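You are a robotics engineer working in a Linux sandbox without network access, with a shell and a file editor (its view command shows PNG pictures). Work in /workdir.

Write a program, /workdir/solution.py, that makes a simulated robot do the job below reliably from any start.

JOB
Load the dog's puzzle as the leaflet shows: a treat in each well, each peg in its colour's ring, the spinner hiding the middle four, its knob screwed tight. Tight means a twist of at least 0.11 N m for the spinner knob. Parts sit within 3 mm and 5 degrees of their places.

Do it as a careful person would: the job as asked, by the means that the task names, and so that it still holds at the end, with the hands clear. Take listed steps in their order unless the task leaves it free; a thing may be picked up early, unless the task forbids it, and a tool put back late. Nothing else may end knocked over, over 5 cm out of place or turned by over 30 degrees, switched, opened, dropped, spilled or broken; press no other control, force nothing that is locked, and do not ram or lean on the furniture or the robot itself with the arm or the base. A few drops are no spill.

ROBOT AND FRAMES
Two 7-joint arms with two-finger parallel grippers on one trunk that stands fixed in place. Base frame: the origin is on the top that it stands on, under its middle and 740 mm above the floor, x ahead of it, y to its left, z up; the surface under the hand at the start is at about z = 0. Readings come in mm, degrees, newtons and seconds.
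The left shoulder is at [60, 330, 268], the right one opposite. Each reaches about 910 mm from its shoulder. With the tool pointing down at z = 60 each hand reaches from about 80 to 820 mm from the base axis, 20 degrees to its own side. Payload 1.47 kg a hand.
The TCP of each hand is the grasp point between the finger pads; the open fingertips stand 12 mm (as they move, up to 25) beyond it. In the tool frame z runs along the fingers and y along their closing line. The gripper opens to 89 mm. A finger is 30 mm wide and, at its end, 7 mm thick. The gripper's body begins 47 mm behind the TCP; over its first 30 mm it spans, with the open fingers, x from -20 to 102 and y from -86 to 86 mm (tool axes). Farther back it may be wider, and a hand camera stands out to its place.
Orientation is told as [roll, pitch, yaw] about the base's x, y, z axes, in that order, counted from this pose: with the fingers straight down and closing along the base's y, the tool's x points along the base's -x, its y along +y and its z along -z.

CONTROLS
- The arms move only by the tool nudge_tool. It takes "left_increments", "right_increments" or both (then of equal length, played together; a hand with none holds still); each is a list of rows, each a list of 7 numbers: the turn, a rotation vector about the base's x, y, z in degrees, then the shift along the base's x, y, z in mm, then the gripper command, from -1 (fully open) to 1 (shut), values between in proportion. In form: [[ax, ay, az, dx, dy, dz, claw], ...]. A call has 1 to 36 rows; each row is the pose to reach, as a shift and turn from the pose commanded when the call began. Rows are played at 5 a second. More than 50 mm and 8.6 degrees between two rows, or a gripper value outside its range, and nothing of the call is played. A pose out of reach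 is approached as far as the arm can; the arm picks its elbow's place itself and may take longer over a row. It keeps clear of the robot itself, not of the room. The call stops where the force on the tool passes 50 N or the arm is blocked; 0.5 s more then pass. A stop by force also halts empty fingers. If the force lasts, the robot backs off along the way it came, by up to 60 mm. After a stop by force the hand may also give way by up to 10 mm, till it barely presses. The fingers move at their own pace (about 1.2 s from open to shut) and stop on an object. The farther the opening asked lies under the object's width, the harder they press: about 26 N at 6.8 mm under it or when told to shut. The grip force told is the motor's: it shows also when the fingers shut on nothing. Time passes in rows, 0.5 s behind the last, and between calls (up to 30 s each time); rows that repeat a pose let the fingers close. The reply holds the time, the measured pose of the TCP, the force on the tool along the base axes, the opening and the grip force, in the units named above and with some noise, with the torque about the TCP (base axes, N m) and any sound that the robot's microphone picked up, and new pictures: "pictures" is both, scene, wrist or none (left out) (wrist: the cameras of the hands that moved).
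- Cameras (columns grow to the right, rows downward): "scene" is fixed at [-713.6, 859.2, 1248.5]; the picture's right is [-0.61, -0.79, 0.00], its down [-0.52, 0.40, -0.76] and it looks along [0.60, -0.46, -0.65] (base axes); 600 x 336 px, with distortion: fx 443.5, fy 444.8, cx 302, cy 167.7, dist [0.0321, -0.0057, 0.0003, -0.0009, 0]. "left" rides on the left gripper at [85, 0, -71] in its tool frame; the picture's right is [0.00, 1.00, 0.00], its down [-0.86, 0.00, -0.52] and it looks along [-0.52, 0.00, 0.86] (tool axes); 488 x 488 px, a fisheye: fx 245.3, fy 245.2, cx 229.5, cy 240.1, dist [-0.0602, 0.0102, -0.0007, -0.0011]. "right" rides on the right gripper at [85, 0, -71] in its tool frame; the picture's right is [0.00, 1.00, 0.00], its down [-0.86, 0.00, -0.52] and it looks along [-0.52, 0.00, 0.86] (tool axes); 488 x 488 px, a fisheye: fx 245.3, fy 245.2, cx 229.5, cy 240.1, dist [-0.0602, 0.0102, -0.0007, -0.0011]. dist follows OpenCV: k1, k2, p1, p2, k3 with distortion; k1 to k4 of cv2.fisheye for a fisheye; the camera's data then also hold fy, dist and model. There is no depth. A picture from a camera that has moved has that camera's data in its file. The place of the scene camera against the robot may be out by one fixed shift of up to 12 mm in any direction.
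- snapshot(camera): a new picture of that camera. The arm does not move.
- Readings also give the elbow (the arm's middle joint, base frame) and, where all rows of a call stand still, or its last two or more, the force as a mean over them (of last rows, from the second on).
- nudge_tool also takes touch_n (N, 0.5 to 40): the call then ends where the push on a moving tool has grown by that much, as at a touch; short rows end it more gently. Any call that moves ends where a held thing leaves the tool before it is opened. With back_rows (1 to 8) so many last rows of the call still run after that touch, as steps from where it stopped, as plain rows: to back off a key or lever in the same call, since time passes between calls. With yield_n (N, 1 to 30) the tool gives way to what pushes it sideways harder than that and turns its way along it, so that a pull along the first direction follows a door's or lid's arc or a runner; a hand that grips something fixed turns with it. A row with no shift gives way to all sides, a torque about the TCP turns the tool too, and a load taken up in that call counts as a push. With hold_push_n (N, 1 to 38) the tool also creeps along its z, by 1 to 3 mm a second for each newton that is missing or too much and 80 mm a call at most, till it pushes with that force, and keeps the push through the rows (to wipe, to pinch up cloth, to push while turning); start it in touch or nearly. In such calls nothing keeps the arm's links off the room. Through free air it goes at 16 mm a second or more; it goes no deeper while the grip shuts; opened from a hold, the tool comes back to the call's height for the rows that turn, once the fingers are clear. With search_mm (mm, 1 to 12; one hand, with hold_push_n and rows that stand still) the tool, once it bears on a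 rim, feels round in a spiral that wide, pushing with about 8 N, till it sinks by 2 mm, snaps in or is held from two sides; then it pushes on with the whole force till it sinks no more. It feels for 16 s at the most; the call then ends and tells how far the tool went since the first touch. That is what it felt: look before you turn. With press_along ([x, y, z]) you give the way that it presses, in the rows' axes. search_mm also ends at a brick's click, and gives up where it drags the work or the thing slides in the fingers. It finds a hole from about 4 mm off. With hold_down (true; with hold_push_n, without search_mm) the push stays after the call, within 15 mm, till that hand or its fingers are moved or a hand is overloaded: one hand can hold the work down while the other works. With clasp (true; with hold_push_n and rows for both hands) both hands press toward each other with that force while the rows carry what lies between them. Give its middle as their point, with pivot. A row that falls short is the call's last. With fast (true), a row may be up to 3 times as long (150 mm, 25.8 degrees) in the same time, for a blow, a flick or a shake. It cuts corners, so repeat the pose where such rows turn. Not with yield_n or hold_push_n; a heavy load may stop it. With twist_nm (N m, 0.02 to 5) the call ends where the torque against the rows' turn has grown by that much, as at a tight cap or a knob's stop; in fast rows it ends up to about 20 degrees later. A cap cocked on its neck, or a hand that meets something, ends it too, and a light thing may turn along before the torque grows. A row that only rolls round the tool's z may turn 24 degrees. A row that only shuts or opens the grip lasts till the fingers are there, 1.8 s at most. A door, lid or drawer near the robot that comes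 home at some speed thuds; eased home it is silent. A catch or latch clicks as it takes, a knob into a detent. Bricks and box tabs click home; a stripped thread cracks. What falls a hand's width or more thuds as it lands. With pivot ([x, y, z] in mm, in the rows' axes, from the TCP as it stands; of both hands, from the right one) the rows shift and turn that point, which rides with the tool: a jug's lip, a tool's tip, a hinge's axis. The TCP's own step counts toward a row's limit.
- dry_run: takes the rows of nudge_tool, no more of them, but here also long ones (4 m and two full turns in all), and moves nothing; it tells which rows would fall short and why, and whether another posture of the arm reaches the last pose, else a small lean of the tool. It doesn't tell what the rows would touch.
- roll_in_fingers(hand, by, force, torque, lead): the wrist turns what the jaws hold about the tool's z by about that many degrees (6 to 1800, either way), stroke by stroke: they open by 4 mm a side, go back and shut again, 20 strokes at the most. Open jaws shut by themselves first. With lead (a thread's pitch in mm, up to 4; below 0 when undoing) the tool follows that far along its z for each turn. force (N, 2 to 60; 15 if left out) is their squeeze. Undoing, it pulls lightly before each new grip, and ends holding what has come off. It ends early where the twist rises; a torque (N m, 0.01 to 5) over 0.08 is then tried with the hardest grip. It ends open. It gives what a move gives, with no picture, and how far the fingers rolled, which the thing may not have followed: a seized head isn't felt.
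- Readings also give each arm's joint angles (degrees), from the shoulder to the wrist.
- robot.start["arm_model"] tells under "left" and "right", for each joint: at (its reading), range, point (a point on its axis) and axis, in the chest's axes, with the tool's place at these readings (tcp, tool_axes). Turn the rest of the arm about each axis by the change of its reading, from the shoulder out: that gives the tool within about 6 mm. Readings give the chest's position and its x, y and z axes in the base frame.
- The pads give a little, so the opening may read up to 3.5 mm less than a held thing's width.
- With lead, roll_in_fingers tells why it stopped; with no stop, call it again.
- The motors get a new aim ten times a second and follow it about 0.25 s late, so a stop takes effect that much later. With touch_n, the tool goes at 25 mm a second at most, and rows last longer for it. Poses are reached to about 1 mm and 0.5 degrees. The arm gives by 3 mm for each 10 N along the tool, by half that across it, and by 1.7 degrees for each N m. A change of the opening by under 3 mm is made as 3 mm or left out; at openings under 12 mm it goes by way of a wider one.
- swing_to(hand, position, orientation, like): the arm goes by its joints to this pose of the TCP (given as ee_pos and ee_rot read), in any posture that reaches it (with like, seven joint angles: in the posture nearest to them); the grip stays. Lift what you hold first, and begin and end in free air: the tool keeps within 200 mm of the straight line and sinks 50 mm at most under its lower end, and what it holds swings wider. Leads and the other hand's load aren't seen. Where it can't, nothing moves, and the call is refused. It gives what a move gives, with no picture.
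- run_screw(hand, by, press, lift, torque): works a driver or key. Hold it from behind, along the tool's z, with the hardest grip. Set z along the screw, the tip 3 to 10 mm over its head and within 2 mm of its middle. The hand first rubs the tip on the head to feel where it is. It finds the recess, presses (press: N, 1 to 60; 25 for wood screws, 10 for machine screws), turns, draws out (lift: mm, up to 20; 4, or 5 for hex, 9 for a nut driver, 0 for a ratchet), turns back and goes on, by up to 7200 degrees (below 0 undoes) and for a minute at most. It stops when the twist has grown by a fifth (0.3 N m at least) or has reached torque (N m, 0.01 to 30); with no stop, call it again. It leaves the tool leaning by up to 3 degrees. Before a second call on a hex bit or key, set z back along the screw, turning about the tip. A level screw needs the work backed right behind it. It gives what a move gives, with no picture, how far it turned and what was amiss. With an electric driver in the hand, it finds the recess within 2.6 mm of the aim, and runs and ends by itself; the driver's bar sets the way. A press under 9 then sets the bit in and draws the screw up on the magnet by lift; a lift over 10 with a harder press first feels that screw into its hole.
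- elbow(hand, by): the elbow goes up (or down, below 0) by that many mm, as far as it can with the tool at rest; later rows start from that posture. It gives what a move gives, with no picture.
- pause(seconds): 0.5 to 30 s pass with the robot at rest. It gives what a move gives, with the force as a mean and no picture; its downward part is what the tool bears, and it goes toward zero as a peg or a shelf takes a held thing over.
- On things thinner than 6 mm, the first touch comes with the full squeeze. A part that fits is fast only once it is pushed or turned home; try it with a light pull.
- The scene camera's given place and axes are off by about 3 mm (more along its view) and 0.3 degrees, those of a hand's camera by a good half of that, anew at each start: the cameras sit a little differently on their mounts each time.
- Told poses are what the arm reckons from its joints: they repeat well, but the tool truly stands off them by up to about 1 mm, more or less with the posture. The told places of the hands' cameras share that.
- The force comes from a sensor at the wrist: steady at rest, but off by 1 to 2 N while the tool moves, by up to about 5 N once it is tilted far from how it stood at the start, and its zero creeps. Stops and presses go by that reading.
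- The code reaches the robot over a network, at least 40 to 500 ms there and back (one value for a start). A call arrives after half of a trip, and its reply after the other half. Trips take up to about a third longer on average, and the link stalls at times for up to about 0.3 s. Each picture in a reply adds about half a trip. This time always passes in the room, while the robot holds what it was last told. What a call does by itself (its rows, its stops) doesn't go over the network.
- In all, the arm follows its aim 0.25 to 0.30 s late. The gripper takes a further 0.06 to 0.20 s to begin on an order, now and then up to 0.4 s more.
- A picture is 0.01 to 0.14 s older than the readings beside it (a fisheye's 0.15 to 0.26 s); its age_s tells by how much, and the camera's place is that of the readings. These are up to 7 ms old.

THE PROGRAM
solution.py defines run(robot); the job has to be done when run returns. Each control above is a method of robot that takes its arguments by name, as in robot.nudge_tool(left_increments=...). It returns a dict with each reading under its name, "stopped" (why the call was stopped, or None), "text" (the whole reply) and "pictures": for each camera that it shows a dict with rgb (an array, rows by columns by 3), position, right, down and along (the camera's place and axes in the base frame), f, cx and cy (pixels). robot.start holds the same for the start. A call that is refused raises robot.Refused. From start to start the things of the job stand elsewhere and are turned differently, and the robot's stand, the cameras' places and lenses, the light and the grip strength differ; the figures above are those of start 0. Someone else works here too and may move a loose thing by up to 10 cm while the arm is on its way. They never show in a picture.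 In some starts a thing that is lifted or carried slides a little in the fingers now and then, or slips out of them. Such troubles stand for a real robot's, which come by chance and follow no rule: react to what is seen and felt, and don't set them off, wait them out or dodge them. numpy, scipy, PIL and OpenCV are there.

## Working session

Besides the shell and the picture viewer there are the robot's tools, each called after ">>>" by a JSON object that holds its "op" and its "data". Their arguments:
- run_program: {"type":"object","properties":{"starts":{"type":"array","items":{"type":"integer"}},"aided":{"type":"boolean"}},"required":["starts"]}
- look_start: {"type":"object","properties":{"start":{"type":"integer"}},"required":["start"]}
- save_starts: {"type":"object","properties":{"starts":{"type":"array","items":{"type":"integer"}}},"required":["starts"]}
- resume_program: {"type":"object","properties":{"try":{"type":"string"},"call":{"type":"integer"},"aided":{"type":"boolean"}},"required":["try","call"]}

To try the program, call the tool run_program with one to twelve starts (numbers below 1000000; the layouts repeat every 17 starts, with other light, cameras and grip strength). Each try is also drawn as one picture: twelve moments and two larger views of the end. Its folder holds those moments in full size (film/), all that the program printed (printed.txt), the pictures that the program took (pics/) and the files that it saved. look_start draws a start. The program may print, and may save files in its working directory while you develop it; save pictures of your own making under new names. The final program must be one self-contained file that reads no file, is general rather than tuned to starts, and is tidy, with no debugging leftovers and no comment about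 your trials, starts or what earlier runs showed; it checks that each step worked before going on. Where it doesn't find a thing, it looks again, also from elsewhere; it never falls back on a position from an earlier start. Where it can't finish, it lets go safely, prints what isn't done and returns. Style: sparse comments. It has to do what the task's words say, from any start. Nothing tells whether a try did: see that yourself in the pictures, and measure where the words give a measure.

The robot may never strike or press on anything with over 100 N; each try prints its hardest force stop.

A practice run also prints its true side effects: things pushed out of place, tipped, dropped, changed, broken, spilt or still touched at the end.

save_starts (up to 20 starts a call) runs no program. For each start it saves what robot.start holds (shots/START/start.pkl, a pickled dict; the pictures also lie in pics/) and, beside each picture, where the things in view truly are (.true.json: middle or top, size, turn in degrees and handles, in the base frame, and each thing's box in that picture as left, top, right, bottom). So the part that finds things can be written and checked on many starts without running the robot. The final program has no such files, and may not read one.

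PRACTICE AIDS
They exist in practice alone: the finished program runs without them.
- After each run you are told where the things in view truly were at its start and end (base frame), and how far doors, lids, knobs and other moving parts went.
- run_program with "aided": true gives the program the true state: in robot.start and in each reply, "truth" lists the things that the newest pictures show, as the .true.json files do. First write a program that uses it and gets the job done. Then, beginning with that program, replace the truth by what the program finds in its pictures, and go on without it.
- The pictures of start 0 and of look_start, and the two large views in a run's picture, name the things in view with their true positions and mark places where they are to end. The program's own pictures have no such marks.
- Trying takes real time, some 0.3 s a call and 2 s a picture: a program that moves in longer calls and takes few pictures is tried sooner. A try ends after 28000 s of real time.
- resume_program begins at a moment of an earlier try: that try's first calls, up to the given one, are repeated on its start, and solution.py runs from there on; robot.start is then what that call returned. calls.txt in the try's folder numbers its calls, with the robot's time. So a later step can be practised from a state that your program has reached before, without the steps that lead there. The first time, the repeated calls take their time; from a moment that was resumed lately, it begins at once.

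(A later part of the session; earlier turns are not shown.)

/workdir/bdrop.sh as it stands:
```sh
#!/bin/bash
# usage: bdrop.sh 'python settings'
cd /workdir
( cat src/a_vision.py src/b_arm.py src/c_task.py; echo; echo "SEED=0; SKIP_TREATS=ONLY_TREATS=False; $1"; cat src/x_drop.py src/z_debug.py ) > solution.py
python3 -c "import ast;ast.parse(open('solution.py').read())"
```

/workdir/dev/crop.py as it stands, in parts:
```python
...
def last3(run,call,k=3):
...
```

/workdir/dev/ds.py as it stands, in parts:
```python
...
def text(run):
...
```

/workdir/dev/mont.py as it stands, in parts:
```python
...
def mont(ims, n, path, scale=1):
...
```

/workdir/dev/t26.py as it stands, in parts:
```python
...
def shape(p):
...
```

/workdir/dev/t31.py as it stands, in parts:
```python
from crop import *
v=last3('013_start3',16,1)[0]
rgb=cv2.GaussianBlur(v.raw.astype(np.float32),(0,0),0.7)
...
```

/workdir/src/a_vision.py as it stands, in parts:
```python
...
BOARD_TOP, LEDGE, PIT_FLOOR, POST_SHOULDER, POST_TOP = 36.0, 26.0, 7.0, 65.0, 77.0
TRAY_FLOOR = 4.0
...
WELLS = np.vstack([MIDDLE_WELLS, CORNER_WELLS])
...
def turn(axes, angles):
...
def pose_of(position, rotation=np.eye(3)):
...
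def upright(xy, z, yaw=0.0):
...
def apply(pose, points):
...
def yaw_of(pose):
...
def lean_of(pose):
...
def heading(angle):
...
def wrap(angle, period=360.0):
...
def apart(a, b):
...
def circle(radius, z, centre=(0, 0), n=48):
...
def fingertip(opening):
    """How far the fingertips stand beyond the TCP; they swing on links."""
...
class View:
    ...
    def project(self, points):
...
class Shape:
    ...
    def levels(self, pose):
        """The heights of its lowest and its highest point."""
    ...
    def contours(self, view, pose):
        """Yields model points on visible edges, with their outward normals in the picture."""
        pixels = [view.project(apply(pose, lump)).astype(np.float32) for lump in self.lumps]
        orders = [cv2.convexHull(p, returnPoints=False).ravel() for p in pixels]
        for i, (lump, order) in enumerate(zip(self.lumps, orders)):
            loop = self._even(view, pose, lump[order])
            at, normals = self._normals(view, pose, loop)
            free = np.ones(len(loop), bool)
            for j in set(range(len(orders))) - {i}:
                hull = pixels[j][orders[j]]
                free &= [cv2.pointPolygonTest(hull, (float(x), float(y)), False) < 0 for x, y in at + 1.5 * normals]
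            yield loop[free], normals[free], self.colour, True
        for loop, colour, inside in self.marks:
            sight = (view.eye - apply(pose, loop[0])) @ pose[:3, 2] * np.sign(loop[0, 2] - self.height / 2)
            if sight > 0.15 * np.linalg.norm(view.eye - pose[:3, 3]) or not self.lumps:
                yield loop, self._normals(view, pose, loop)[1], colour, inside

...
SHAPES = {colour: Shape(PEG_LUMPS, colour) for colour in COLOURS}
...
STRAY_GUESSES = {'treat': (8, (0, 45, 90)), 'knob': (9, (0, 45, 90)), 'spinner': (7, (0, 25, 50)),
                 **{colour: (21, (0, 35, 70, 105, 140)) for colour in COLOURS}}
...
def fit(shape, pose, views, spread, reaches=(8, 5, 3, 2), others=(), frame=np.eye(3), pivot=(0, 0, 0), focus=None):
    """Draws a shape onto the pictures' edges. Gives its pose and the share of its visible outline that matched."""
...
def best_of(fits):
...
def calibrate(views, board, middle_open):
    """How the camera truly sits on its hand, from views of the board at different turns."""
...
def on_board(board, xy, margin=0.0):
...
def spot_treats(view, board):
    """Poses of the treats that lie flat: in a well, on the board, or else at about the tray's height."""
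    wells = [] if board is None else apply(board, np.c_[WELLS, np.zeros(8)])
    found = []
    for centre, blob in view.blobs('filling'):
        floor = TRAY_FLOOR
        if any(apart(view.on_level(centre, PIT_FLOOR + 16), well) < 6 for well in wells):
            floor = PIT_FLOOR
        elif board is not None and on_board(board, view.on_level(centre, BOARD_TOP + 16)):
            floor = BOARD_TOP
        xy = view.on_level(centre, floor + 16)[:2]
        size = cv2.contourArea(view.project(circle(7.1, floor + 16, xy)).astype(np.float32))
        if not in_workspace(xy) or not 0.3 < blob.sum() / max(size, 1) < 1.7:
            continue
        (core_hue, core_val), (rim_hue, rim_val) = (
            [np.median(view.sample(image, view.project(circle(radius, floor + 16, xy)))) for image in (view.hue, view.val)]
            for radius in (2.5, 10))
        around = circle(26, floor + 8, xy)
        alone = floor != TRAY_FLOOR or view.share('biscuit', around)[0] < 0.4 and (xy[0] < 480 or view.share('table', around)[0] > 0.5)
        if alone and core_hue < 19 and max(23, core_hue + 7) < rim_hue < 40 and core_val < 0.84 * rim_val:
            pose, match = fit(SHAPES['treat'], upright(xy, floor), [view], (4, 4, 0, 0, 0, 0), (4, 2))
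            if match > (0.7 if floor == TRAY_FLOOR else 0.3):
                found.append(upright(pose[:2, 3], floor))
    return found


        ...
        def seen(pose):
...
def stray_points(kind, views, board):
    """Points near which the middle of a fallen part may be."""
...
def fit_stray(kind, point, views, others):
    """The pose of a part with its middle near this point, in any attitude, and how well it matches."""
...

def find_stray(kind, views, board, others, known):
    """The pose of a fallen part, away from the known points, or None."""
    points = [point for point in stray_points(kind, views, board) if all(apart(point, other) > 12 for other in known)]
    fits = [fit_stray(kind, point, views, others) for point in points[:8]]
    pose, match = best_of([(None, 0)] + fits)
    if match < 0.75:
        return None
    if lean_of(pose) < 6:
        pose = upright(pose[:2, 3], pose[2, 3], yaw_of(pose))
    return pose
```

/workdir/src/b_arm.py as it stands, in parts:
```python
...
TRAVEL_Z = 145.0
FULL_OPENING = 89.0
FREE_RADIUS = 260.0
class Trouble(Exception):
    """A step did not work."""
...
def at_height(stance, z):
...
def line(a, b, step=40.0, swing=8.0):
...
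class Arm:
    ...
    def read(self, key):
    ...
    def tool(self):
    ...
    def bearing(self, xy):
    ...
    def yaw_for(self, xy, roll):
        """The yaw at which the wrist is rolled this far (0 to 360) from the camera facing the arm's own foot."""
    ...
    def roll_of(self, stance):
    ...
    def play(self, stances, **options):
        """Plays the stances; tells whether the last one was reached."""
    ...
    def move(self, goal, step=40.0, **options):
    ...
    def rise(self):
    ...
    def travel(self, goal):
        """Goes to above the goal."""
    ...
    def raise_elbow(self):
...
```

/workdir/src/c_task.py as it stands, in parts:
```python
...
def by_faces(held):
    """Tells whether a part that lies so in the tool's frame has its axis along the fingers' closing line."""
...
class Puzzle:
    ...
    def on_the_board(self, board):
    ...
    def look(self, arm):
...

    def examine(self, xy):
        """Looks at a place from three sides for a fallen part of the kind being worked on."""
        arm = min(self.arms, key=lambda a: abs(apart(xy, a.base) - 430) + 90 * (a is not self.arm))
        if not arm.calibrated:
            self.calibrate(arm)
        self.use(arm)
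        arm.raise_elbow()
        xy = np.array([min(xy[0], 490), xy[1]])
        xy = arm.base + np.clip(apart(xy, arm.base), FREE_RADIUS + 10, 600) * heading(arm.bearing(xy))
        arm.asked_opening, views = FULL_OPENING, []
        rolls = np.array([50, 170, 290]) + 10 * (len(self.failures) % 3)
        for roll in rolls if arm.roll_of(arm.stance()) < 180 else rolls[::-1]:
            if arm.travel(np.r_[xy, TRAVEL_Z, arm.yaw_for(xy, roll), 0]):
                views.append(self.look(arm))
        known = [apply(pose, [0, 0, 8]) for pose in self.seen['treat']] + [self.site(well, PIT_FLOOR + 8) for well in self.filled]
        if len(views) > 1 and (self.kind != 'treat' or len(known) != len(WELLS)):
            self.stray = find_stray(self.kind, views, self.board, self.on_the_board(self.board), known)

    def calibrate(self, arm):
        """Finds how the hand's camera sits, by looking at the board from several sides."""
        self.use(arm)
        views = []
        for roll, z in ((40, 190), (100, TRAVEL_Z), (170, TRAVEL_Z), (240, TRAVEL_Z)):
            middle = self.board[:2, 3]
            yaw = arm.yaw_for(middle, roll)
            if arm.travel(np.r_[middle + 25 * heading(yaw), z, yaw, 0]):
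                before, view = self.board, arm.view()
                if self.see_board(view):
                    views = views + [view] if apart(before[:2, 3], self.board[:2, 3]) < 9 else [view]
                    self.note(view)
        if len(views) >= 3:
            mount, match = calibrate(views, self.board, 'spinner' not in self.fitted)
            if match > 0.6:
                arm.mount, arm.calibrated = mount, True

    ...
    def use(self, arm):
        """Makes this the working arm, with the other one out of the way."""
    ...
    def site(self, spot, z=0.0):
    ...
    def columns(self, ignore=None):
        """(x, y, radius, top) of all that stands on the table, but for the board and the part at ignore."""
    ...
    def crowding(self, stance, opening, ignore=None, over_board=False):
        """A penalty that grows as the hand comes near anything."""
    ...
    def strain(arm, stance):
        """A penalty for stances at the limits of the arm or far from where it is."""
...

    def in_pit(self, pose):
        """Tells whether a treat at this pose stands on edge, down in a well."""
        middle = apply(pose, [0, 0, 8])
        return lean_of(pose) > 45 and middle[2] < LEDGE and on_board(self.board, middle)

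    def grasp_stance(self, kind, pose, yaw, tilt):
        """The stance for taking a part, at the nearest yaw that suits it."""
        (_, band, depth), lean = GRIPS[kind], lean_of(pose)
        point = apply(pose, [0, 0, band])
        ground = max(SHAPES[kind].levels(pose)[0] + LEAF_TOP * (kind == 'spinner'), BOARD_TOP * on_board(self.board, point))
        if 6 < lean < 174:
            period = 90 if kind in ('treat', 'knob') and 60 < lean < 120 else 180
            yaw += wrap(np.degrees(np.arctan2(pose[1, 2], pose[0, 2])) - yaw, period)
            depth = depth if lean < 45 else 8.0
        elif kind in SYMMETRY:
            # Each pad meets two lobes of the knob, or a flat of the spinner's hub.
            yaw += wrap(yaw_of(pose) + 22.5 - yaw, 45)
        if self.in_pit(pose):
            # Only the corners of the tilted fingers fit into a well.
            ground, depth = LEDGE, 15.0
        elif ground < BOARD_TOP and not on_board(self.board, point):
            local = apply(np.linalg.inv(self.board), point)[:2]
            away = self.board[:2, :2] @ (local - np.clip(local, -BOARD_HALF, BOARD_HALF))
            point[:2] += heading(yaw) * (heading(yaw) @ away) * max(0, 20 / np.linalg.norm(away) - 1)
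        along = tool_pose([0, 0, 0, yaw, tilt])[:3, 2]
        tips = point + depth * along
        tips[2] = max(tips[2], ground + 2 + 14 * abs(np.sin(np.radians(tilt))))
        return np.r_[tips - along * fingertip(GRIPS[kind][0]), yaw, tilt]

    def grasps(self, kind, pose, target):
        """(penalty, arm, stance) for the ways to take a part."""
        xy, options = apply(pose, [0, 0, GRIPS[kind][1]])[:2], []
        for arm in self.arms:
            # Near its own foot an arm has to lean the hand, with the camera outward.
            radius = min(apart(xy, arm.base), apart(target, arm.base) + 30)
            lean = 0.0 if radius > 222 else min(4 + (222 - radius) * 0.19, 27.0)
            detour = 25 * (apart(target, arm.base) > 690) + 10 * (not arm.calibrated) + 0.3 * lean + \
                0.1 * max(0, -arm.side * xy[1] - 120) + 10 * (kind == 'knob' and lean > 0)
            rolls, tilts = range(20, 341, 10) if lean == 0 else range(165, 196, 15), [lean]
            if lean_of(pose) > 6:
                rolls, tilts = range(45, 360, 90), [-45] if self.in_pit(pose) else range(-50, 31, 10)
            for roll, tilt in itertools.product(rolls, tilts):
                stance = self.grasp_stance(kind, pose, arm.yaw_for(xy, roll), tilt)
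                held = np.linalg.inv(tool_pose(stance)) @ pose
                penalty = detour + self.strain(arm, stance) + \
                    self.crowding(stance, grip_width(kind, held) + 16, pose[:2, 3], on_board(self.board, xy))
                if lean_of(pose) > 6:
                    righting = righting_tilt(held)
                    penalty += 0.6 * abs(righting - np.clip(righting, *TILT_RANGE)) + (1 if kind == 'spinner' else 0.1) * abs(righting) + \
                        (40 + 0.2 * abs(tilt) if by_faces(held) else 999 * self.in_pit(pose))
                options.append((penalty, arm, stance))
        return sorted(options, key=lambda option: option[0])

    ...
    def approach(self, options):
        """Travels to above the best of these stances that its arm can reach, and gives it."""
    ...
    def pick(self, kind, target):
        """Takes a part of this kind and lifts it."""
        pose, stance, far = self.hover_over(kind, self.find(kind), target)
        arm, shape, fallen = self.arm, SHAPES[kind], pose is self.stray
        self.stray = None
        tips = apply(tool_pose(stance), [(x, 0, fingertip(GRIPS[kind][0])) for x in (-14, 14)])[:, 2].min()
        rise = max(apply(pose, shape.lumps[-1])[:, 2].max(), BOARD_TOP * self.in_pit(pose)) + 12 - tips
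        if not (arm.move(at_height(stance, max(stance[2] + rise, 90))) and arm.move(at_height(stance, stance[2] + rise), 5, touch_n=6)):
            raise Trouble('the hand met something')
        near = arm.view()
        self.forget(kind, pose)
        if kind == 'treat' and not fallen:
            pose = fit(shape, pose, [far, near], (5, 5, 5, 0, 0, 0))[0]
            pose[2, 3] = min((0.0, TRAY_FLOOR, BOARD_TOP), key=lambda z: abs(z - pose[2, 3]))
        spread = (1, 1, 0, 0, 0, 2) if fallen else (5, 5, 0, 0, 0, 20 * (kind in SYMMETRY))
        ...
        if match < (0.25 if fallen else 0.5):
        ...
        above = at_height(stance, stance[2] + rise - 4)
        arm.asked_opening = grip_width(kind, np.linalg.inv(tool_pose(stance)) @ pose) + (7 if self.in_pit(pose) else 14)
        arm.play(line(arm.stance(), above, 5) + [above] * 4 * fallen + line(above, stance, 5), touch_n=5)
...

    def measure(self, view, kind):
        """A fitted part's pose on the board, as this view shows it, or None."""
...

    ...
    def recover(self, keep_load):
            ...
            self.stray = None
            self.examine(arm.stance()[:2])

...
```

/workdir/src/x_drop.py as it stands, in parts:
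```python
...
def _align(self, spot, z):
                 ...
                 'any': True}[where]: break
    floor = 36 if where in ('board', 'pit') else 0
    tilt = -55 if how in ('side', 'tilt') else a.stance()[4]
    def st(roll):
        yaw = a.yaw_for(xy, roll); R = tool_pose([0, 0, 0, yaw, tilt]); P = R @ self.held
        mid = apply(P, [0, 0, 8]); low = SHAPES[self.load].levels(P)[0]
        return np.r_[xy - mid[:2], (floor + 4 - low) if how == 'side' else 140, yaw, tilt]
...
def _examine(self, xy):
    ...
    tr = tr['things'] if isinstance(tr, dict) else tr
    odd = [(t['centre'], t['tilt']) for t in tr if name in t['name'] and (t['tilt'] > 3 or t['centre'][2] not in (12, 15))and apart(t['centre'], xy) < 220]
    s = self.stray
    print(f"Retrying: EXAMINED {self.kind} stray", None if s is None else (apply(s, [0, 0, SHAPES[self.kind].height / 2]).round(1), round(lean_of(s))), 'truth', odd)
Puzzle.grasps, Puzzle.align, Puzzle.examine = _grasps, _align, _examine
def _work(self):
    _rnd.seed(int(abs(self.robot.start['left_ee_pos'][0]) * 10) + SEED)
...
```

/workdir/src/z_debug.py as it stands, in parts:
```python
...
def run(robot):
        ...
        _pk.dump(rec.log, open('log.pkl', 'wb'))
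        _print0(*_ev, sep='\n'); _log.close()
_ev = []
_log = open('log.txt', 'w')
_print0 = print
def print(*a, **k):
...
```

```bash
cd /workdir/dev; cat > t32.py <<'E'
# every examine of the drop runs: in-pit fits at each near well
from crop import *
import time
def examines(run):
    log=pickle.load(open(f'/workdir/runs/{run}/log.pkl','rb')); n=0; b=None
    for l in text(run):
        if l.startswith('#'): n=int(l.split()[0][1:])
        m=re.search(r'fit refine board \[(.*?)\] yaw (\S+)',l)
        if m: b=V.upright(np.array(m[1].split(),float)[:2],0,float(m[2]))
        m=re.search(r'EXAMINED (\w+)',l)
        if m:
            tr={}
            for e in log[max(n-4,0):n+2]:
                if isinstance(e[2],dict) and 'truth' in e[2]:
                    t=e[2]['truth']; t=t['things'] if isinstance(t,dict) else t
                    for x in t: tr[tuple(x['centre'])]=x
            yield n,m[1],last3(run,n+1),b,list(tr.values())
if __name__=='__main__':
  for run in sys.argv[1:]:
    done=set()
    for n,kind,vs,b,tr in examines(run):
        for w in V.apply(b,np.c_[V.WELLS,np.full(8,20.5)]):
            if V.apart(w,vs[-1].tool[:2,3])>110: continue
            t=[(x['centre'][2],x['tilt']) for x in tr if 'treat' in x['name'] and 'tin' not in x['name'] and V.apart(x['centre'],w)<20]
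            key=(tuple((w/10).round()),tuple(t),tuple((vs[-1].tool[:2,3]/60).round()))
            if key in done or t and t[0][0]<17 and len(t)==1 and n%3: continue
            done.add(key)
            sh=V.SHAPES['treat']; pv=np.array([0,0,8.]); t0=time.time()
            fits=[V.fit(sh,V.pose_of(w-r@pv,r),vs,(2,2,1,10,10,10),(5,3,2),[(V.POST,b)],pivot=pv) for lean in (42,90) for az in range(0,360 if lean<90 else 180,30) for r in [V.turn('yz',[lean,az])]]
            p,m=V.best_of(fits)
            print(run,n,f'd{V.apart(w,vs[-1].tool[:2,3]):.0f}',t,(V.apply(p,pv)-w).round(1),f'lean {V.lean_of(p):.0f} m{m:.2f} {time.time()-t0:.1f}s')
E
python3 t32.py 013_start2 013_start3 | sed 's/013_start//' | sort -k4,5 | cut -c1-100
```

```text
2 336 d71 [(16.0, 0)] [ 0.2  0.6 -3.7] lean 4 m0.75 0.3s
2 336 d85 [(16.0, 0)] [-0.1 -0.7 -2.9] lean 10 m0.74 0.3s
2 336 d97 [(16.0, 0)] [-0.9 -2.  -3.6] lean 10 m0.67 0.3s
2 366 d109 [(16.0, 0)] [-1.7  2.  -1.7] lean 29 m0.65 0.3s
2 366 d47 [(16.0, 0)] [-1.   1.4 -2.9] lean 14 m0.71 0.3s
2 366 d94 [(16.0, 0)] [ 2.  -1.7 -2.2] lean 20 m0.54 0.3s
2 387 d101 [(16.0, 0)] [-1.3 -0.1 -3.8] lean 7 m0.74 0.3s
2 387 d81 [(16.0, 0)] [ 0.3  0.  -3.8] lean 8 m0.71 0.3s
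3 378 d62 [(16.0, 0)] [ 1.   1.2 -2.9] lean 17 m0.65 0.3s
3 378 d95 [(16.0, 0)] [-2.1  2.7 -0.3] lean 44 m0.62 0.3s
3 498 d78 [(16.0, 0)] [-1.3 -3.  -0.9] lean 31 m0.58 0.3s
3 546 d86 [(16.0, 0)] [-0.4  1.  -3.4] lean 14 m0.64 0.3s
3 225 d107 [(16.0, 180)] [-1.5  0.3 -0.7] lean 20 m0.54 0.3s
3 419 d2 [(20.0, 90), (39.0, 30)] [ 3.3  2.1 -1.3] lean 86 m0.38 0.3s
3 470 d18 [(20.0, 90), (39.0, 30)] [ 3.1  1.  -1.7] lean 89 m0.40 0.3s
2 336 d21 [(21.0, 39)] [ 1.1 -2.7  1.2] lean 41 m0.81 0.3s
2 366 d37 [(21.0, 39)] [ 1.  -2.9  1. ] lean 41 m0.81 0.3s
3 303 d109 [(21.0, 40)] [ 1.4 -2.1 -0.4] lean 39 m0.83 0.3s
3 378 d96 [(21.0, 40)] [ 1.5 -2.   0.5] lean 38 m0.76 0.3s
3 130 d21 [(21.0, 41)] [ 1.8 -1.8  0.1] lean 38 m0.80 0.3s
3 225 d100 [(21.0, 41)] [ 1.4 -2.8 -0.3] lean 39 m0.83 0.3s
3 378 d21 [(21.0, 90)] [2.8 3.1 1.2] lean 92 m0.39 0.3s
2 290 d20 [(36.0, 90), (16.0, 180)] [ 0.7  0.2 -1.9] lean 17 m0.48 0.3s
2 346 d31 [(36.0, 90), (16.0, 180)] [ 1.3 -0.4 -1.9] lean 20 m0.47 0.3s
2 356 d23 [(36.0, 90), (16.0, 180)] [ 0.9 -0.1 -2. ] lean 19 m0.47 0.3s
2 127 d41 [] [ 2.8 -0.4 -0. ] lean 49 m0.17 0.3s
2 127 d90 [] [ 0.1 -2.6  0.1] lean 93 m0.27 0.3s
2 137 d84 [] [ 2.1 -1.5  1. ] lean 86 m0.22 0.3s
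2 220 d81 [] [ 2.2 -1.2  0.3] lean 95 m0.30 0.3s
3 130 d85 [] [ 0.4 -2.6  0.3] lean 93 m0.30 0.3s
3 178 d76 [] [ 0.8 -3.   0.6] lean 92 m0.29 0.3s
2 82 d87 [] [-0.5 -3.8 -0. ] lean 93 m0.27 0.3s
2 82 d106 [] [-0.9 -2.8  0.9] lean 43 m0.30 0.3s
3 178 d48 [] [-1.   2.2  0.2] lean 93 m0.21 0.3s
2 346 d78 [] [-1.1 -3.2 -0.2] lean 86 m0.32 0.3s
2 191 d109 [] [-1.8 -1.5  0.9] lean 84 m0.28 0.3s
3 130 d70 [] [-2.   1.8  0.7] lean 87 m0.28 0.3s
2 82 d86 [] [-2.9 -1.2  0.9] lean 43 m0.26 0.3s
3 178 d69 [] [-3.2  1.4  0.4] lean 99 m0.24 0.3s
2 137 d38 [] [0.2 2.3 1. ] lean 43 m0.14 0.3s
```

```bash
cd /workdir; python3 - <<'E'
p='src/a_vision.py'; s=open(p).read()
def rep(a,b,cnt=1):
    global s
    assert s.count(a)==cnt,(a,s.count(a))
    s=s.replace(a,b)
def between(a,b,new):
    global s
    i=s.index(a); j=s.index(b,i) if b else len(s)
    s=s[:i]+new+s[j:]
rep("if match > (0.7 if floor == TRAY_FLOOR else 0.3):","if match > (0.7 if floor == TRAY_FLOOR else 0.6):")
between("def find_stray",None,'''def can_rest(kind, pose, board):
    """Tells whether a part could lie so on the table or on the board, and stand out from it."""
    middle, (bottom, top) = apply(pose, [0, 0, STRAY_GUESSES[kind][0]]), SHAPES[kind].levels(pose)
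    if kind not in ('treat', 'knob'):
        return bottom > -3
    if not on_board(board, middle):
        return -3 < bottom < TRAY_FLOOR + 3
    if min(apart(middle, well) for well in apply(board, np.c_[WELLS, np.zeros(8)])) < 12:
        return top > BOARD_TOP + 4 and bottom < LEDGE + 3
    return bottom > BOARD_TOP - 2.5 and abs(wrap(lean_of(pose), 90)) < 8


def find_stray(kind, views, board, others, columns):
    """The pose of a fallen part, or None. What stands in the (x, y, radius, top) columns is known."""
    points = [point for point in stray_points(kind, views, board)
              if kind not in ('treat', 'knob') or all(apart(point, c) > c[2] or point[2] > c[3] for c in columns)]
    fits = [fit_stray(kind, point, views, others) for point in points[:10]]
    pose, match = best_of([(None, 0)] + [(pose, match) for pose, match in fits if can_rest(kind, pose, board)])
    if match < 0.68:
        return None
    if kind == 'treat' and lean_of(pose) > 90:
        pose = pose @ pose_of([0, 0, SHAPES[kind].height], turn('x', 180))
    return pose if lean_of(pose) > 6 else upright(pose[:2, 3], pose[2, 3], yaw_of(pose))
''')
open(p,'w').write(s)
E
cat > dev/t33.py <<'E'
from t32 import *
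fs0=V.fit_stray; L=[]
def fs(k,p,v,o):
    r=fs0(k,p,v,o); L.append(r); return r
V.fit_stray=fs
NM={'treat':'dog treat','knob':'spinner knob','spinner':'clover spinner'}
for run in sys.argv[1:]:
    done=set()
    for n,kind,vs,b,tr in examines(run):
        key=tuple((vs[-1].tool[:2,3]/25).round())
        if key in done: continue
        done.add(key); L.clear(); t0=time.time()
        cols=[(*x['centre'][:2],x['size'][0]*(.6 if 'clover' in x['name'] else .5),x['foot_top_z'][1]) for x in tr if x['tilt']%180<3 and x['name'] in ('dog treat','puzzle peg','clover spinner','spinner knob') and x['name']!=NM.get(kind,'puzzle peg') or x['name']=='dog treat' and x['tilt']%180<3 and x['centre'][2]<17]
        s=V.find_stray(kind,vs,b,[(V.POST,b)],cols)
        h=V.SHAPES[kind].height/2
        odd=[(x['centre'],x['tilt']) for x in tr if x['name']==NM.get(kind,'puzzle peg') and (x['tilt']%180>3 or x['foot_top_z'][0]>20 or kind in('knob','spinner')) and V.apart(x['centre'],vs[-1].tool[:2,3])<130]
        print(run[4:],n,kind,None if s is None else (V.apply(s,[0,0,h]).round().tolist(),round(V.lean_of(s))),odd,'|',[round(m,2) for p,m in L if V.can_rest(kind,p,b)],len(L),f'{time.time()-t0:.0f}s')
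E
cd dev; python3 t33.py 013_start2 013_start3
```

```text
start2 36 treat None [] | [] 5 2s
start2 82 treat None [] | [0.47, 0.45] 10 4s
start2 127 treat ([358.0, -41.0, 48.0], 87) [([358.0, -43.0, 48.0], 90)] | [0.42, 0.78, 0.46] 9 3s
start2 169 treat ([358.0, -41.0, 48.0], 90) [([358.0, -43.0, 48.0], 90)] | [0.47, 0.79, 0.51, 0.59, 0.56] 10 4s
start2 191 treat None [] | [0.61] 9 4s
start2 220 treat ([308.0, 44.0, 12.0], 89) [([308.0, 43.0, 12.0], 90)] | [0.81, 0.0] 9 4s
start2 242 treat None [] | [0.48, 0.59, 0.0] 7 3s
start2 290 treat None [([337.0, -24.0, 36.0], 90)] | [0.66, 0.51, 0.53, 0.42, 0.57, 0.32] 10 4s
start2 336 treat None [([139.0, -179.0, 21.0], 39)] | [0.47, 0.51, 0.45] 10 4s
start2 356 treat None [([337.0, -24.0, 36.0], 90)] | [0.62, 0.49, 0.46, 0.56, 0.52] 9 4s
start2 366 treat None [([139.0, -179.0, 21.0], 39)] | [0.48, 0.43] 10 4s
start3 23 treat None [] | [0.37] 4 2s
start3 51 treat ([387.0, 130.0, 12.0], 89) [([388.0, 130.0, 12.0], 90)] | [0.83, 0.65] 5 2s
start3 74 treat None [] | [] 3 2s
start3 130 treat None [([231.0, -56.0, 21.0], 41)] | [0.39] 10 4s
start3 178 treat ([315.0, -65.0, 44.0], 0) [([231.0, -56.0, 21.0], 41), ([316.0, -65.0, 44.0], 0)] | [0.48, 0.97, 0.44, 0.44, 0.35] 10 4s
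start3 225 treat ([210.0, 20.0, 13.0], 41) [([211.0, 19.0, 13.0], 42), ([231.0, -57.0, 21.0], 41)] | [0.84, 0.45, 0.46, 0.58] 10 4s
start3 257 treat None [([231.0, -57.0, 21.0], 40)] | [0.41, 0.54] 8 3s
start3 303 treat ([292.0, 101.0, 12.0], 89) [([292.0, 101.0, 12.0], 90), ([231.0, -57.0, 21.0], 40)] | [0.84, 0.49, 0.59] 10 4s
start3 328 treat None [] | [0.41, 0.45, 0.0] 8 3s
start3 378 treat None [([180.0, -154.0, 21.0], 90), ([231.0, -57.0, 21.0], 40)] | [0.44, 0.49, 0.33, 0.41] 10 4s
start3 392 treat None [] | [] 0 1s
start3 419 treat ([181.0, -168.0, 39.0], 30) [([181.0, -157.0, 20.0], 90), ([182.0, -168.0, 39.0], 30), ([231.0, -57.0, 21.0], 40)] | [0.4, 0.84] 9 4s
start3 436 treat ([181.0, -168.0, 39.0], 29) [([181.0, -157.0, 20.0], 90), ([182.0, -168.0, 39.0], 30), ([231.0, -57.0, 21.0], 40)] | [0.41, 0.82, 0.5, 0.35, 0.28] 10 4s
start3 470 treat ([181.0, -168.0, 38.0], 28) [([181.0, -157.0, 20.0], 90), ([182.0, -168.0, 39.0], 30), ([231.0, -57.0, 21.0], 40)] | [0.56, 0.81, 0.32, 0.47] 9 3s
start3 498 treat None [] | [0.64] 7 3s
```

```bash
cd /workdir; sed -i 's/sight > 0.15 \*/sight > 0.33 */' src/a_vision.py; cd dev; python3 t33.py 013_start2 013_start3 | sed 's/\[(\[[0-9., -]*\], [0-9]*)\(, (\[[0-9., -]*\], [0-9]*)\)*\]/T/' | cut -c1-110
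```

```text
start2 36 treat None [] | [] 5 2s
start2 82 treat None [] | [0.58, 0.44, 0.52] 10 4s
start2 127 treat ([358.0, -41.0, 48.0], 87) T | [0.38, 0.48, 0.77] 9 4s
start2 169 treat ([358.0, -41.0, 48.0], 89) T | [0.81, 0.53, 0.6, 0.51] 10 4s
start2 191 treat None [] | [0.46, 0.36, 0.62] 9 4s
start2 220 treat ([308.0, 44.0, 12.0], 89) T | [0.86, 0.0] 9 3s
start2 242 treat None [] | [0.38, 0.48, 0.62, 0.0] 7 3s
start2 290 treat ([337.0, -23.0, 38.0], 86) T | [0.74, 0.59, 0.53, 0.49, 0.62, 0.3] 10 4s
start2 336 treat None T | [0.55, 0.5, 0.63, 0.42] 10 4s
start2 356 treat None T | [0.57] 9 4s
start2 366 treat None T | [0.38, 0.54, 0.55, 0.34] 10 4s
start3 23 treat None [] | [0.45] 4 2s
start3 51 treat ([387.0, 130.0, 12.0], 89) T | [0.27, 0.81] 5 2s
start3 74 treat None [] | [] 3 2s
start3 130 treat None T | [0.39, 0.27, 0.28] 10 4s
start3 178 treat ([315.0, -65.0, 44.0], 0) T | [0.49, 0.97, 0.45, 0.39, 0.37] 10 4s
start3 225 treat ([210.0, 20.0, 13.0], 41) T | [0.62, 0.84, 0.54, 0.45] 10 4s
start3 257 treat None T | [0.61] 8 3s
start3 303 treat ([292.0, 101.0, 12.0], 89) T | [0.84, 0.55, 0.6, 0.49, 0.35] 10 4s
start3 328 treat None [] | [0.45, 0.0] 8 3s
start3 378 treat None T | [0.56, 0.5, 0.6, 0.32, 0.37] 10 4s
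start3 392 treat None [] | [] 0 1s
start3 419 treat ([181.0, -168.0, 39.0], 30) T | [0.53, 0.35, 0.84] 9 4s
start3 436 treat ([181.0, -168.0, 39.0], 28) T | [0.46, 0.81, 0.51, 0.35] 10 4s
start3 470 treat ([181.0, -168.0, 38.0], 28) T | [0.6, 0.81, 0.5, 0.44] 9 4s
start3 498 treat None [] | [0.33, 0.61] 7 3s
```

```bash
cd /workdir/dev; cat > t34.py <<'E'
from t32 import *
ims=[]
for a in sys.argv[1:]:
    run,call=a.split()[:2]
    for n,kind,vs,b,tr in examines(run):
        if n!=int(call): continue
        s=V.find_stray(kind,vs,b,[(V.POST,b)],[]) if len(a.split())==2 else V.fit_stray(kind,np.array(a.split()[2:],float),vs,[(V.POST,b)])[0]
        sh=V.SHAPES[kind]; R=45 if sh.height<20 else 90
        for v in vs:
            c=v.project(V.apply(s,[0,0,sh.height/2])); k=234/R/2*2
            im=cv2.resize(cv2.getRectSubPix(np.clip(v.rgb*1.1,0,255).astype(np.uint8),(R,R),tuple(map(float,c))),(234,234),interpolation=cv2.INTER_CUBIC)
            for pts,_,_,_ in sh.contours(v,s):
                for q in v.project(V.apply(s,pts)): cv2.circle(im,tuple(((q-c)*k+117).round().astype(int).tolist()),1,(0,255,0),-1)
            ims.append(im)
        break
mont(ims,6,'/tmp/m.png',1)
E
python3 t34.py '013_start3 51' '013_start3 303' '013_start2 220' '013_start2 127'
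```

```text
(no output)
```

View /tmp/m.png

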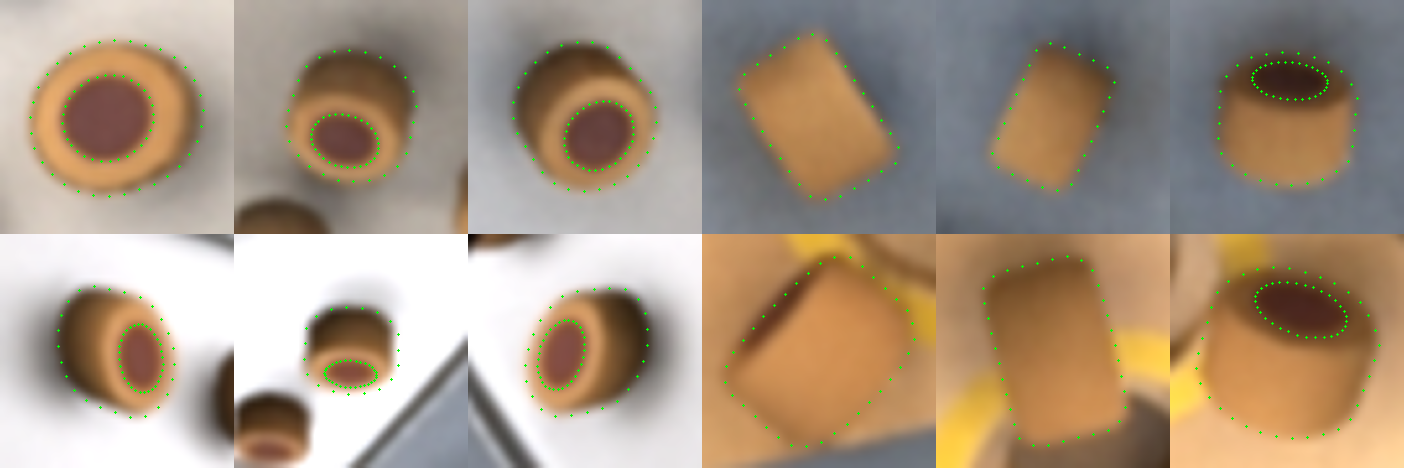

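```bash
cd /workdir; sed -i 's/    if match < 0.68:/    if match < 0.71:/' src/a_vision.py; python3 - <<'E'
p='src/c_task.py'; s=open(p).read()
def rep(a,b,cnt=1):
    global s
    assert s.count(a)==cnt,(a,s.count(a))
    s=s.replace(a,b)
def between(a,b,new):
    global s
    i=s.index(a); j=s.index(b,i) if b else len(s)
    s=s[:i]+new+s[j:]
between("    def examine(self","    def calibrate(self",'''    def look_round(self, xy):
        """Gives views of a place from three sides."""
        arm = min(self.arms, key=lambda a: abs(apart(xy, a.base) - 430) + 90 * (a is not self.arm))
        if not arm.calibrated:
            self.calibrate(arm)
        self.use(arm)
        arm.raise_elbow()
        xy = np.array([min(xy[0], 490), xy[1]])
        xy = arm.base + np.clip(apart(xy, arm.base), FREE_RADIUS + 10, 600) * heading(arm.bearing(xy))
        arm.asked_opening = FULL_OPENING
        rolls = np.array([45, 165, 285]) + 15 * (len(self.failures) % 3)
        return [self.look(arm) for roll in (rolls if arm.roll_of(arm.stance()) < 180 else rolls[::-1])
                if arm.travel(np.r_[xy, TRAVEL_Z, arm.yaw_for(xy, roll), 0])]

    def examine(self, xy):
        """Searches round a place for a fallen part of the kind being worked on."""
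        kind, self.stray = self.kind, None
        count = len(self.seen[kind]) + len(self.filled)
        views = self.look_round(xy)
        if len(views) < 2:
            return
        self.seen[kind] = [pose for pose in self.seen[kind] if apart(pose[:2, 3], views[0].tool[:2, 3]) > 150 or
                           fit(SHAPES[kind], pose, views, (4, 4, 0, 0, 0, 0), (5, 3, 2))[1] > 0.65]
        if kind != 'treat' and any(apart(pose[:2, 3], xy) < 150 for pose in self.seen[kind]):
            return
        self.stray = find_stray(kind, views, self.board, self.on_the_board(self.board), self.columns())
        if kind == 'treat' and self.stray is None and len(self.seen[kind]) + len(self.filled) <= count:
            for well in sorted(set(map(tuple, WELLS)) - self.filled, key=lambda well: apart(self.site(well), xy)):
                if apart(self.site(well), xy) < 130 and self.rub_flat(well):
                    return

''')
between("    def in_pit(self","    def grasp_stance","")
rep("""        if self.in_pit(pose):
            # Only the corners of the tilted fingers fit into a well.
            ground, depth = LEDGE, 15.0
        elif ground < BOARD_TOP and not on_board(self.board, point):
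""","""        if not on_board(self.board, point):
            # Close to the board's side, the fingers are set off from it.
""")
rep("range(45, 360, 90), [-45] if self.in_pit(pose) else range(-50, 31, 10)","range(45, 360, 90), range(-50, 31, 10)")
rep("(40 + 0.2 * abs(tilt) if by_faces(held) else 999 * self.in_pit(pose))","(40 + 0.2 * abs(tilt)) * by_faces(held)")
rep("rise = max(apply(pose, shape.lumps[-1])[:, 2].max(), BOARD_TOP * self.in_pit(pose)) + 12 - tips","rise = apply(pose, shape.lumps[-1])[:, 2].max() + 12 - tips")
rep(" + (7 if self.in_pit(pose) else 14)"," + 14")
rep("""    def measure(self, view, kind):""",'''    def rub_flat(self, well):
        """Feels into a well with shut fingers. If a treat stands up in it, rubs it until it lies flat, and tells so."""
        point = self.site(well, LEDGE + 1.5 + fingertip(0))
        for count, angle in enumerate((0, 90, 45, 135, 0, 90)):
            options = []
            for arm, roll in itertools.product(self.arms, (90, 270)):
                yaw = arm.yaw_for(point, roll)
                stance = np.r_[point, yaw + wrap(angle - yaw, 180), 0]
                options.append((self.strain(arm, stance) + self.crowding(stance, 0, None, True) + 40 * (arm is not self.arm), arm, stance))
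                arm.asked_opening = 0
            stance = self.approach(options)
            arm = self.arm
            self.look(arm)
            if well in self.filled:
                return True
            stance[:2] = self.site(well)[:2]
            arm.play(line(arm.stance(), at_height(stance, stance[2] + 28), 20) + [at_height(stance, stance[2] + 28)] * 2)
            arm.move(stance, 3, touch_n=2)
            touched = arm.stance()[2] > stance[2] + 2
            if touched:
                across = np.r_[heading(stance[3] + 90), 0, 0, 0]
                arm.play([arm.stance() + across * offset for offset in (-3, -6, -8, -8, -4, 0, 4, 8, 8, 4, 0, -4, -8, -8, -4, 0)],
                         hold_push_n=4)
            arm.rise()
            if not touched:
                return count > 0
        raise Trouble('a treat does not lie flat')

    def measure(self, view, kind):''')
rep("""            self.stray = None
            self.examine(arm.stance()[:2])""","""            self.examine(arm.stance()[:2])""")
open(p,'w').write(s)
p='src/x_drop.py'; s=open(p).read()
rep("and (t['tilt'] > 3 or t['centre'][2] not in (12, 15))and apart","and 'tin' not in t['name'] and (t['tilt'] % 180 > 3 or t['centre'][2] not in (12, 16)) and apart")
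rep("""    s = self.stray
""","""    s = self.stray; odd = str(odd).replace('.0', '')
""")
rep("def _work(self):","""_rub0 = Puzzle.rub_flat
def _rub(self, well):
    def state():
        tr = next((R['truth'] for _, _, R in self.robot.log[::-1] if isinstance(R, dict) and 'truth' in R), [])
        tr = tr['things'] if isinstance(tr, dict) else tr
        return [t['tilt'] for t in tr if t['name'] == 'dog treat' and apart(t['centre'], self.site(well)) < 20]
    a, n = state(), self.robot.n
    r = _rub0(self, well); print(f'Retrying: RUB {a} -> {r} {state()} in {self.robot.n - n} calls'); return r
Puzzle.rub_flat = _rub
def _work(self):""")
rep("low = SHAPES[self.load].levels(P)[0]","low = SHAPES[self.load].levels(P)[0]; mid = mid + (where == 'pit') * _off")
rep("    floor = 36 if","    _off = np.array([_rnd.uniform(-5, 5), _rnd.uniform(-5, 5), 0])\n    floor = 36 if")
open(p,'w').write(s)
p='src/z_debug.py'; s=open(p).read()
rep("_print0(*_ev, sep='\\n')","_print0(*[e.replace('Retrying: ', '')[:110] for e in _ev if 'not in the fingers' not in e or 'PLAN' not in globals()], sep='\\n')")
open(p,'w').write(s)
E
./bdrop.sh "ONLY_TREATS=True; PLAN=[('treat','side-pit')]*12"
```

```text
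(no output)
```

>>> {"op": "run_program", "data": {"starts": [4,5], "aided": true}}

```text
start 4: the program ran to its end; ended at 822 s after 377 calls; force stops 0; side effects: none; picture: runs/014_start4/film.png
truly, at the start (base frame, mm): dog puzzle board middle [337.0, -26.0, 39.0], turned 171.0 degrees; dog treat middle [256.0, 381.0, 12.0], turned -84.0 degrees; dog treat middle [258.0, 326.0, 12.0], turned -84.0 degrees; dog treat middle [267.0, 268.0, 12.0], turned -84.0 degrees; dog treat middle [270.0, 209.0, 12.0], turned -84.0 degrees; dog treat middle [314.0, 385.0, 12.0], turned -84.0 degrees; dog treat middle [316.0, 330.0, 12.0], turned -84.0 degrees; dog treat middle [325.0, 275.0, 12.0], turned -84.0 degrees; dog treat middle [328.0, 217.0, 12.0], turned -84.0 degrees; puzzle peg middle [544.0, -378.0, 26.0], turned -70.0 degrees; puzzle peg middle [323.0, -206.0, 26.0], turned 96.0 degrees; puzzle peg middle [211.0, -295.0, 26.0], turned 80.0 degrees; puzzle peg middle [451.0, -285.0, 26.0], turned -73.0 degrees; clover spinner middle [495.0, 288.0, 14.0], turned -132.0 degrees; spinner knob middle [321.0, -405.0, 10.0], turned 19.0 degrees; treat tin middle [292.0, 298.0, 5.0], turned -84.0 degrees
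truly, at the end (base frame, mm): dog puzzle board middle [333.0, -25.0, 39.0], turned 170.0 degrees; dog treat middle [256.0, 381.0, 12.0], turned -84.0 degrees; dog treat middle [258.0, 326.0, 12.0], turned -84.0 degrees; dog treat middle [267.0, 268.0, 12.0], turned -84.0 degrees; dog treat middle [270.0, 209.0, 12.0], turned -84.0 degrees; dog treat middle [314.0, 385.0, 12.0], turned -84.0 degrees; dog treat middle [316.0, 330.0, 12.0], turned -84.0 degrees; dog treat middle [325.0, 275.0, 12.0], turned -84.0 degrees; dog treat middle [288.0, -54.0, 20.0], turned 80.0 degrees; puzzle peg middle [544.0, -378.0, 26.0], turned -70.0 degrees; puzzle peg middle [323.0, -206.0, 26.0], turned 96.0 degrees; puzzle peg middle [211.0, -295.0, 26.0], turned 80.0 degrees; puzzle peg middle [451.0, -285.0, 26.0], turned -73.0 degrees; clover spinner middle [495.0, 288.0, 14.0], turned -132.0 degrees; spinner knob middle [321.0, -405.0, 10.0], turned 19.0 degrees; treat tin middle [292.0, 298.0, 5.0], turned -84.0 degrees
#30 HARNESS let treat go, side-pit at [300. -53.]
#79 a treat does not lie flat
#128 a treat does not lie flat
#177 a treat does not lie flat
#226 a treat does not lie flat
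#275 a treat does not lie flat
#324 a treat does not lie flat
#375 a treat does not lie flat
#377 Not done: a treat in a middle well, a treat in a middle well, a treat in a middle well, a treat in a midd

start 5: the program ran to its end; ended at 828 s after 373 calls; force stops 0; side effects: none; picture: runs/014_start5/film.png
truly, at the start (base frame, mm): dog puzzle board middle [331.0, 81.0, 39.0], turned -5.0 degrees; dog treat middle [216.0, 467.0, 12.0], turned -77.0 degrees; dog treat middle [225.0, 412.0, 12.0], turned -77.0 degrees; dog treat middle [241.0, 356.0, 12.0], turned -77.0 degrees; dog treat middle [251.0, 298.0, 12.0], turned -77.0 degrees; dog treat middle [273.0, 478.0, 12.0], turned -77.0 degrees; dog treat middle [282.0, 423.0, 12.0], turned -77.0 degrees; dog treat middle [297.0, 370.0, 12.0], turned -77.0 degrees; dog treat middle [308.0, 313.0, 12.0], turned -77.0 degrees; puzzle peg middle [399.0, -355.0, 26.0], turned 53.0 degrees; puzzle peg middle [425.0, -123.0, 26.0], turned 133.0 degrees; puzzle peg middle [338.0, -100.0, 26.0], turned -146.0 degrees; puzzle peg middle [313.0, -298.0, 26.0], turned -120.0 degrees; clover spinner middle [472.0, 392.0, 14.0], turned 132.0 degrees; spinner knob middle [527.0, -155.0, 10.0], turned 127.0 degrees; treat tin middle [262.0, 389.0, 5.0], turned -77.0 degrees
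truly, at the end (base frame, mm): dog puzzle board middle [332.0, 85.0, 39.0], turned -5.0 degrees; dog treat middle [216.0, 467.0, 12.0], turned -77.0 degrees; dog treat middle [225.0, 412.0, 12.0], turned -77.0 degrees; dog treat middle [241.0, 356.0, 12.0], turned -77.0 degrees; dog treat middle [251.0, 298.0, 12.0], turned -77.0 degrees; dog treat middle [296.0, 64.0, 20.0], turned -5.0 degrees; dog treat middle [282.0, 423.0, 12.0], turned -77.0 degrees; dog treat middle [297.0, 370.0, 12.0], turned -77.0 degrees; dog treat middle [308.0, 313.0, 12.0], turned -77.0 degrees; puzzle peg middle [399.0, -355.0, 26.0], turned 53.0 degrees; puzzle peg middle [425.0, -123.0, 26.0], turned 133.0 degrees; puzzle peg middle [338.0, -100.0, 26.0], turned -146.0 degrees; puzzle peg middle [313.0, -298.0, 26.0], turned -120.0 degrees; clover spinner middle [472.0, 392.0, 14.0], turned 132.0 degrees; spinner knob middle [527.0, -155.0, 10.0], turned 127.0 degrees; treat tin middle [262.0, 389.0, 5.0], turned -77.0 degrees
#28 HARNESS let treat go, side-pit at [296.  50.]
#77 a treat does not lie flat
#126 a treat does not lie flat
#175 a treat does not lie flat
#224 a treat does not lie flat
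#273 a treat does not lie flat
#322 a treat does not lie flat
#372 a treat does not lie flat
#373 Not done: a treat in a middle well, a treat in a middle well, a treat in a middle well, a treat in a midd
```

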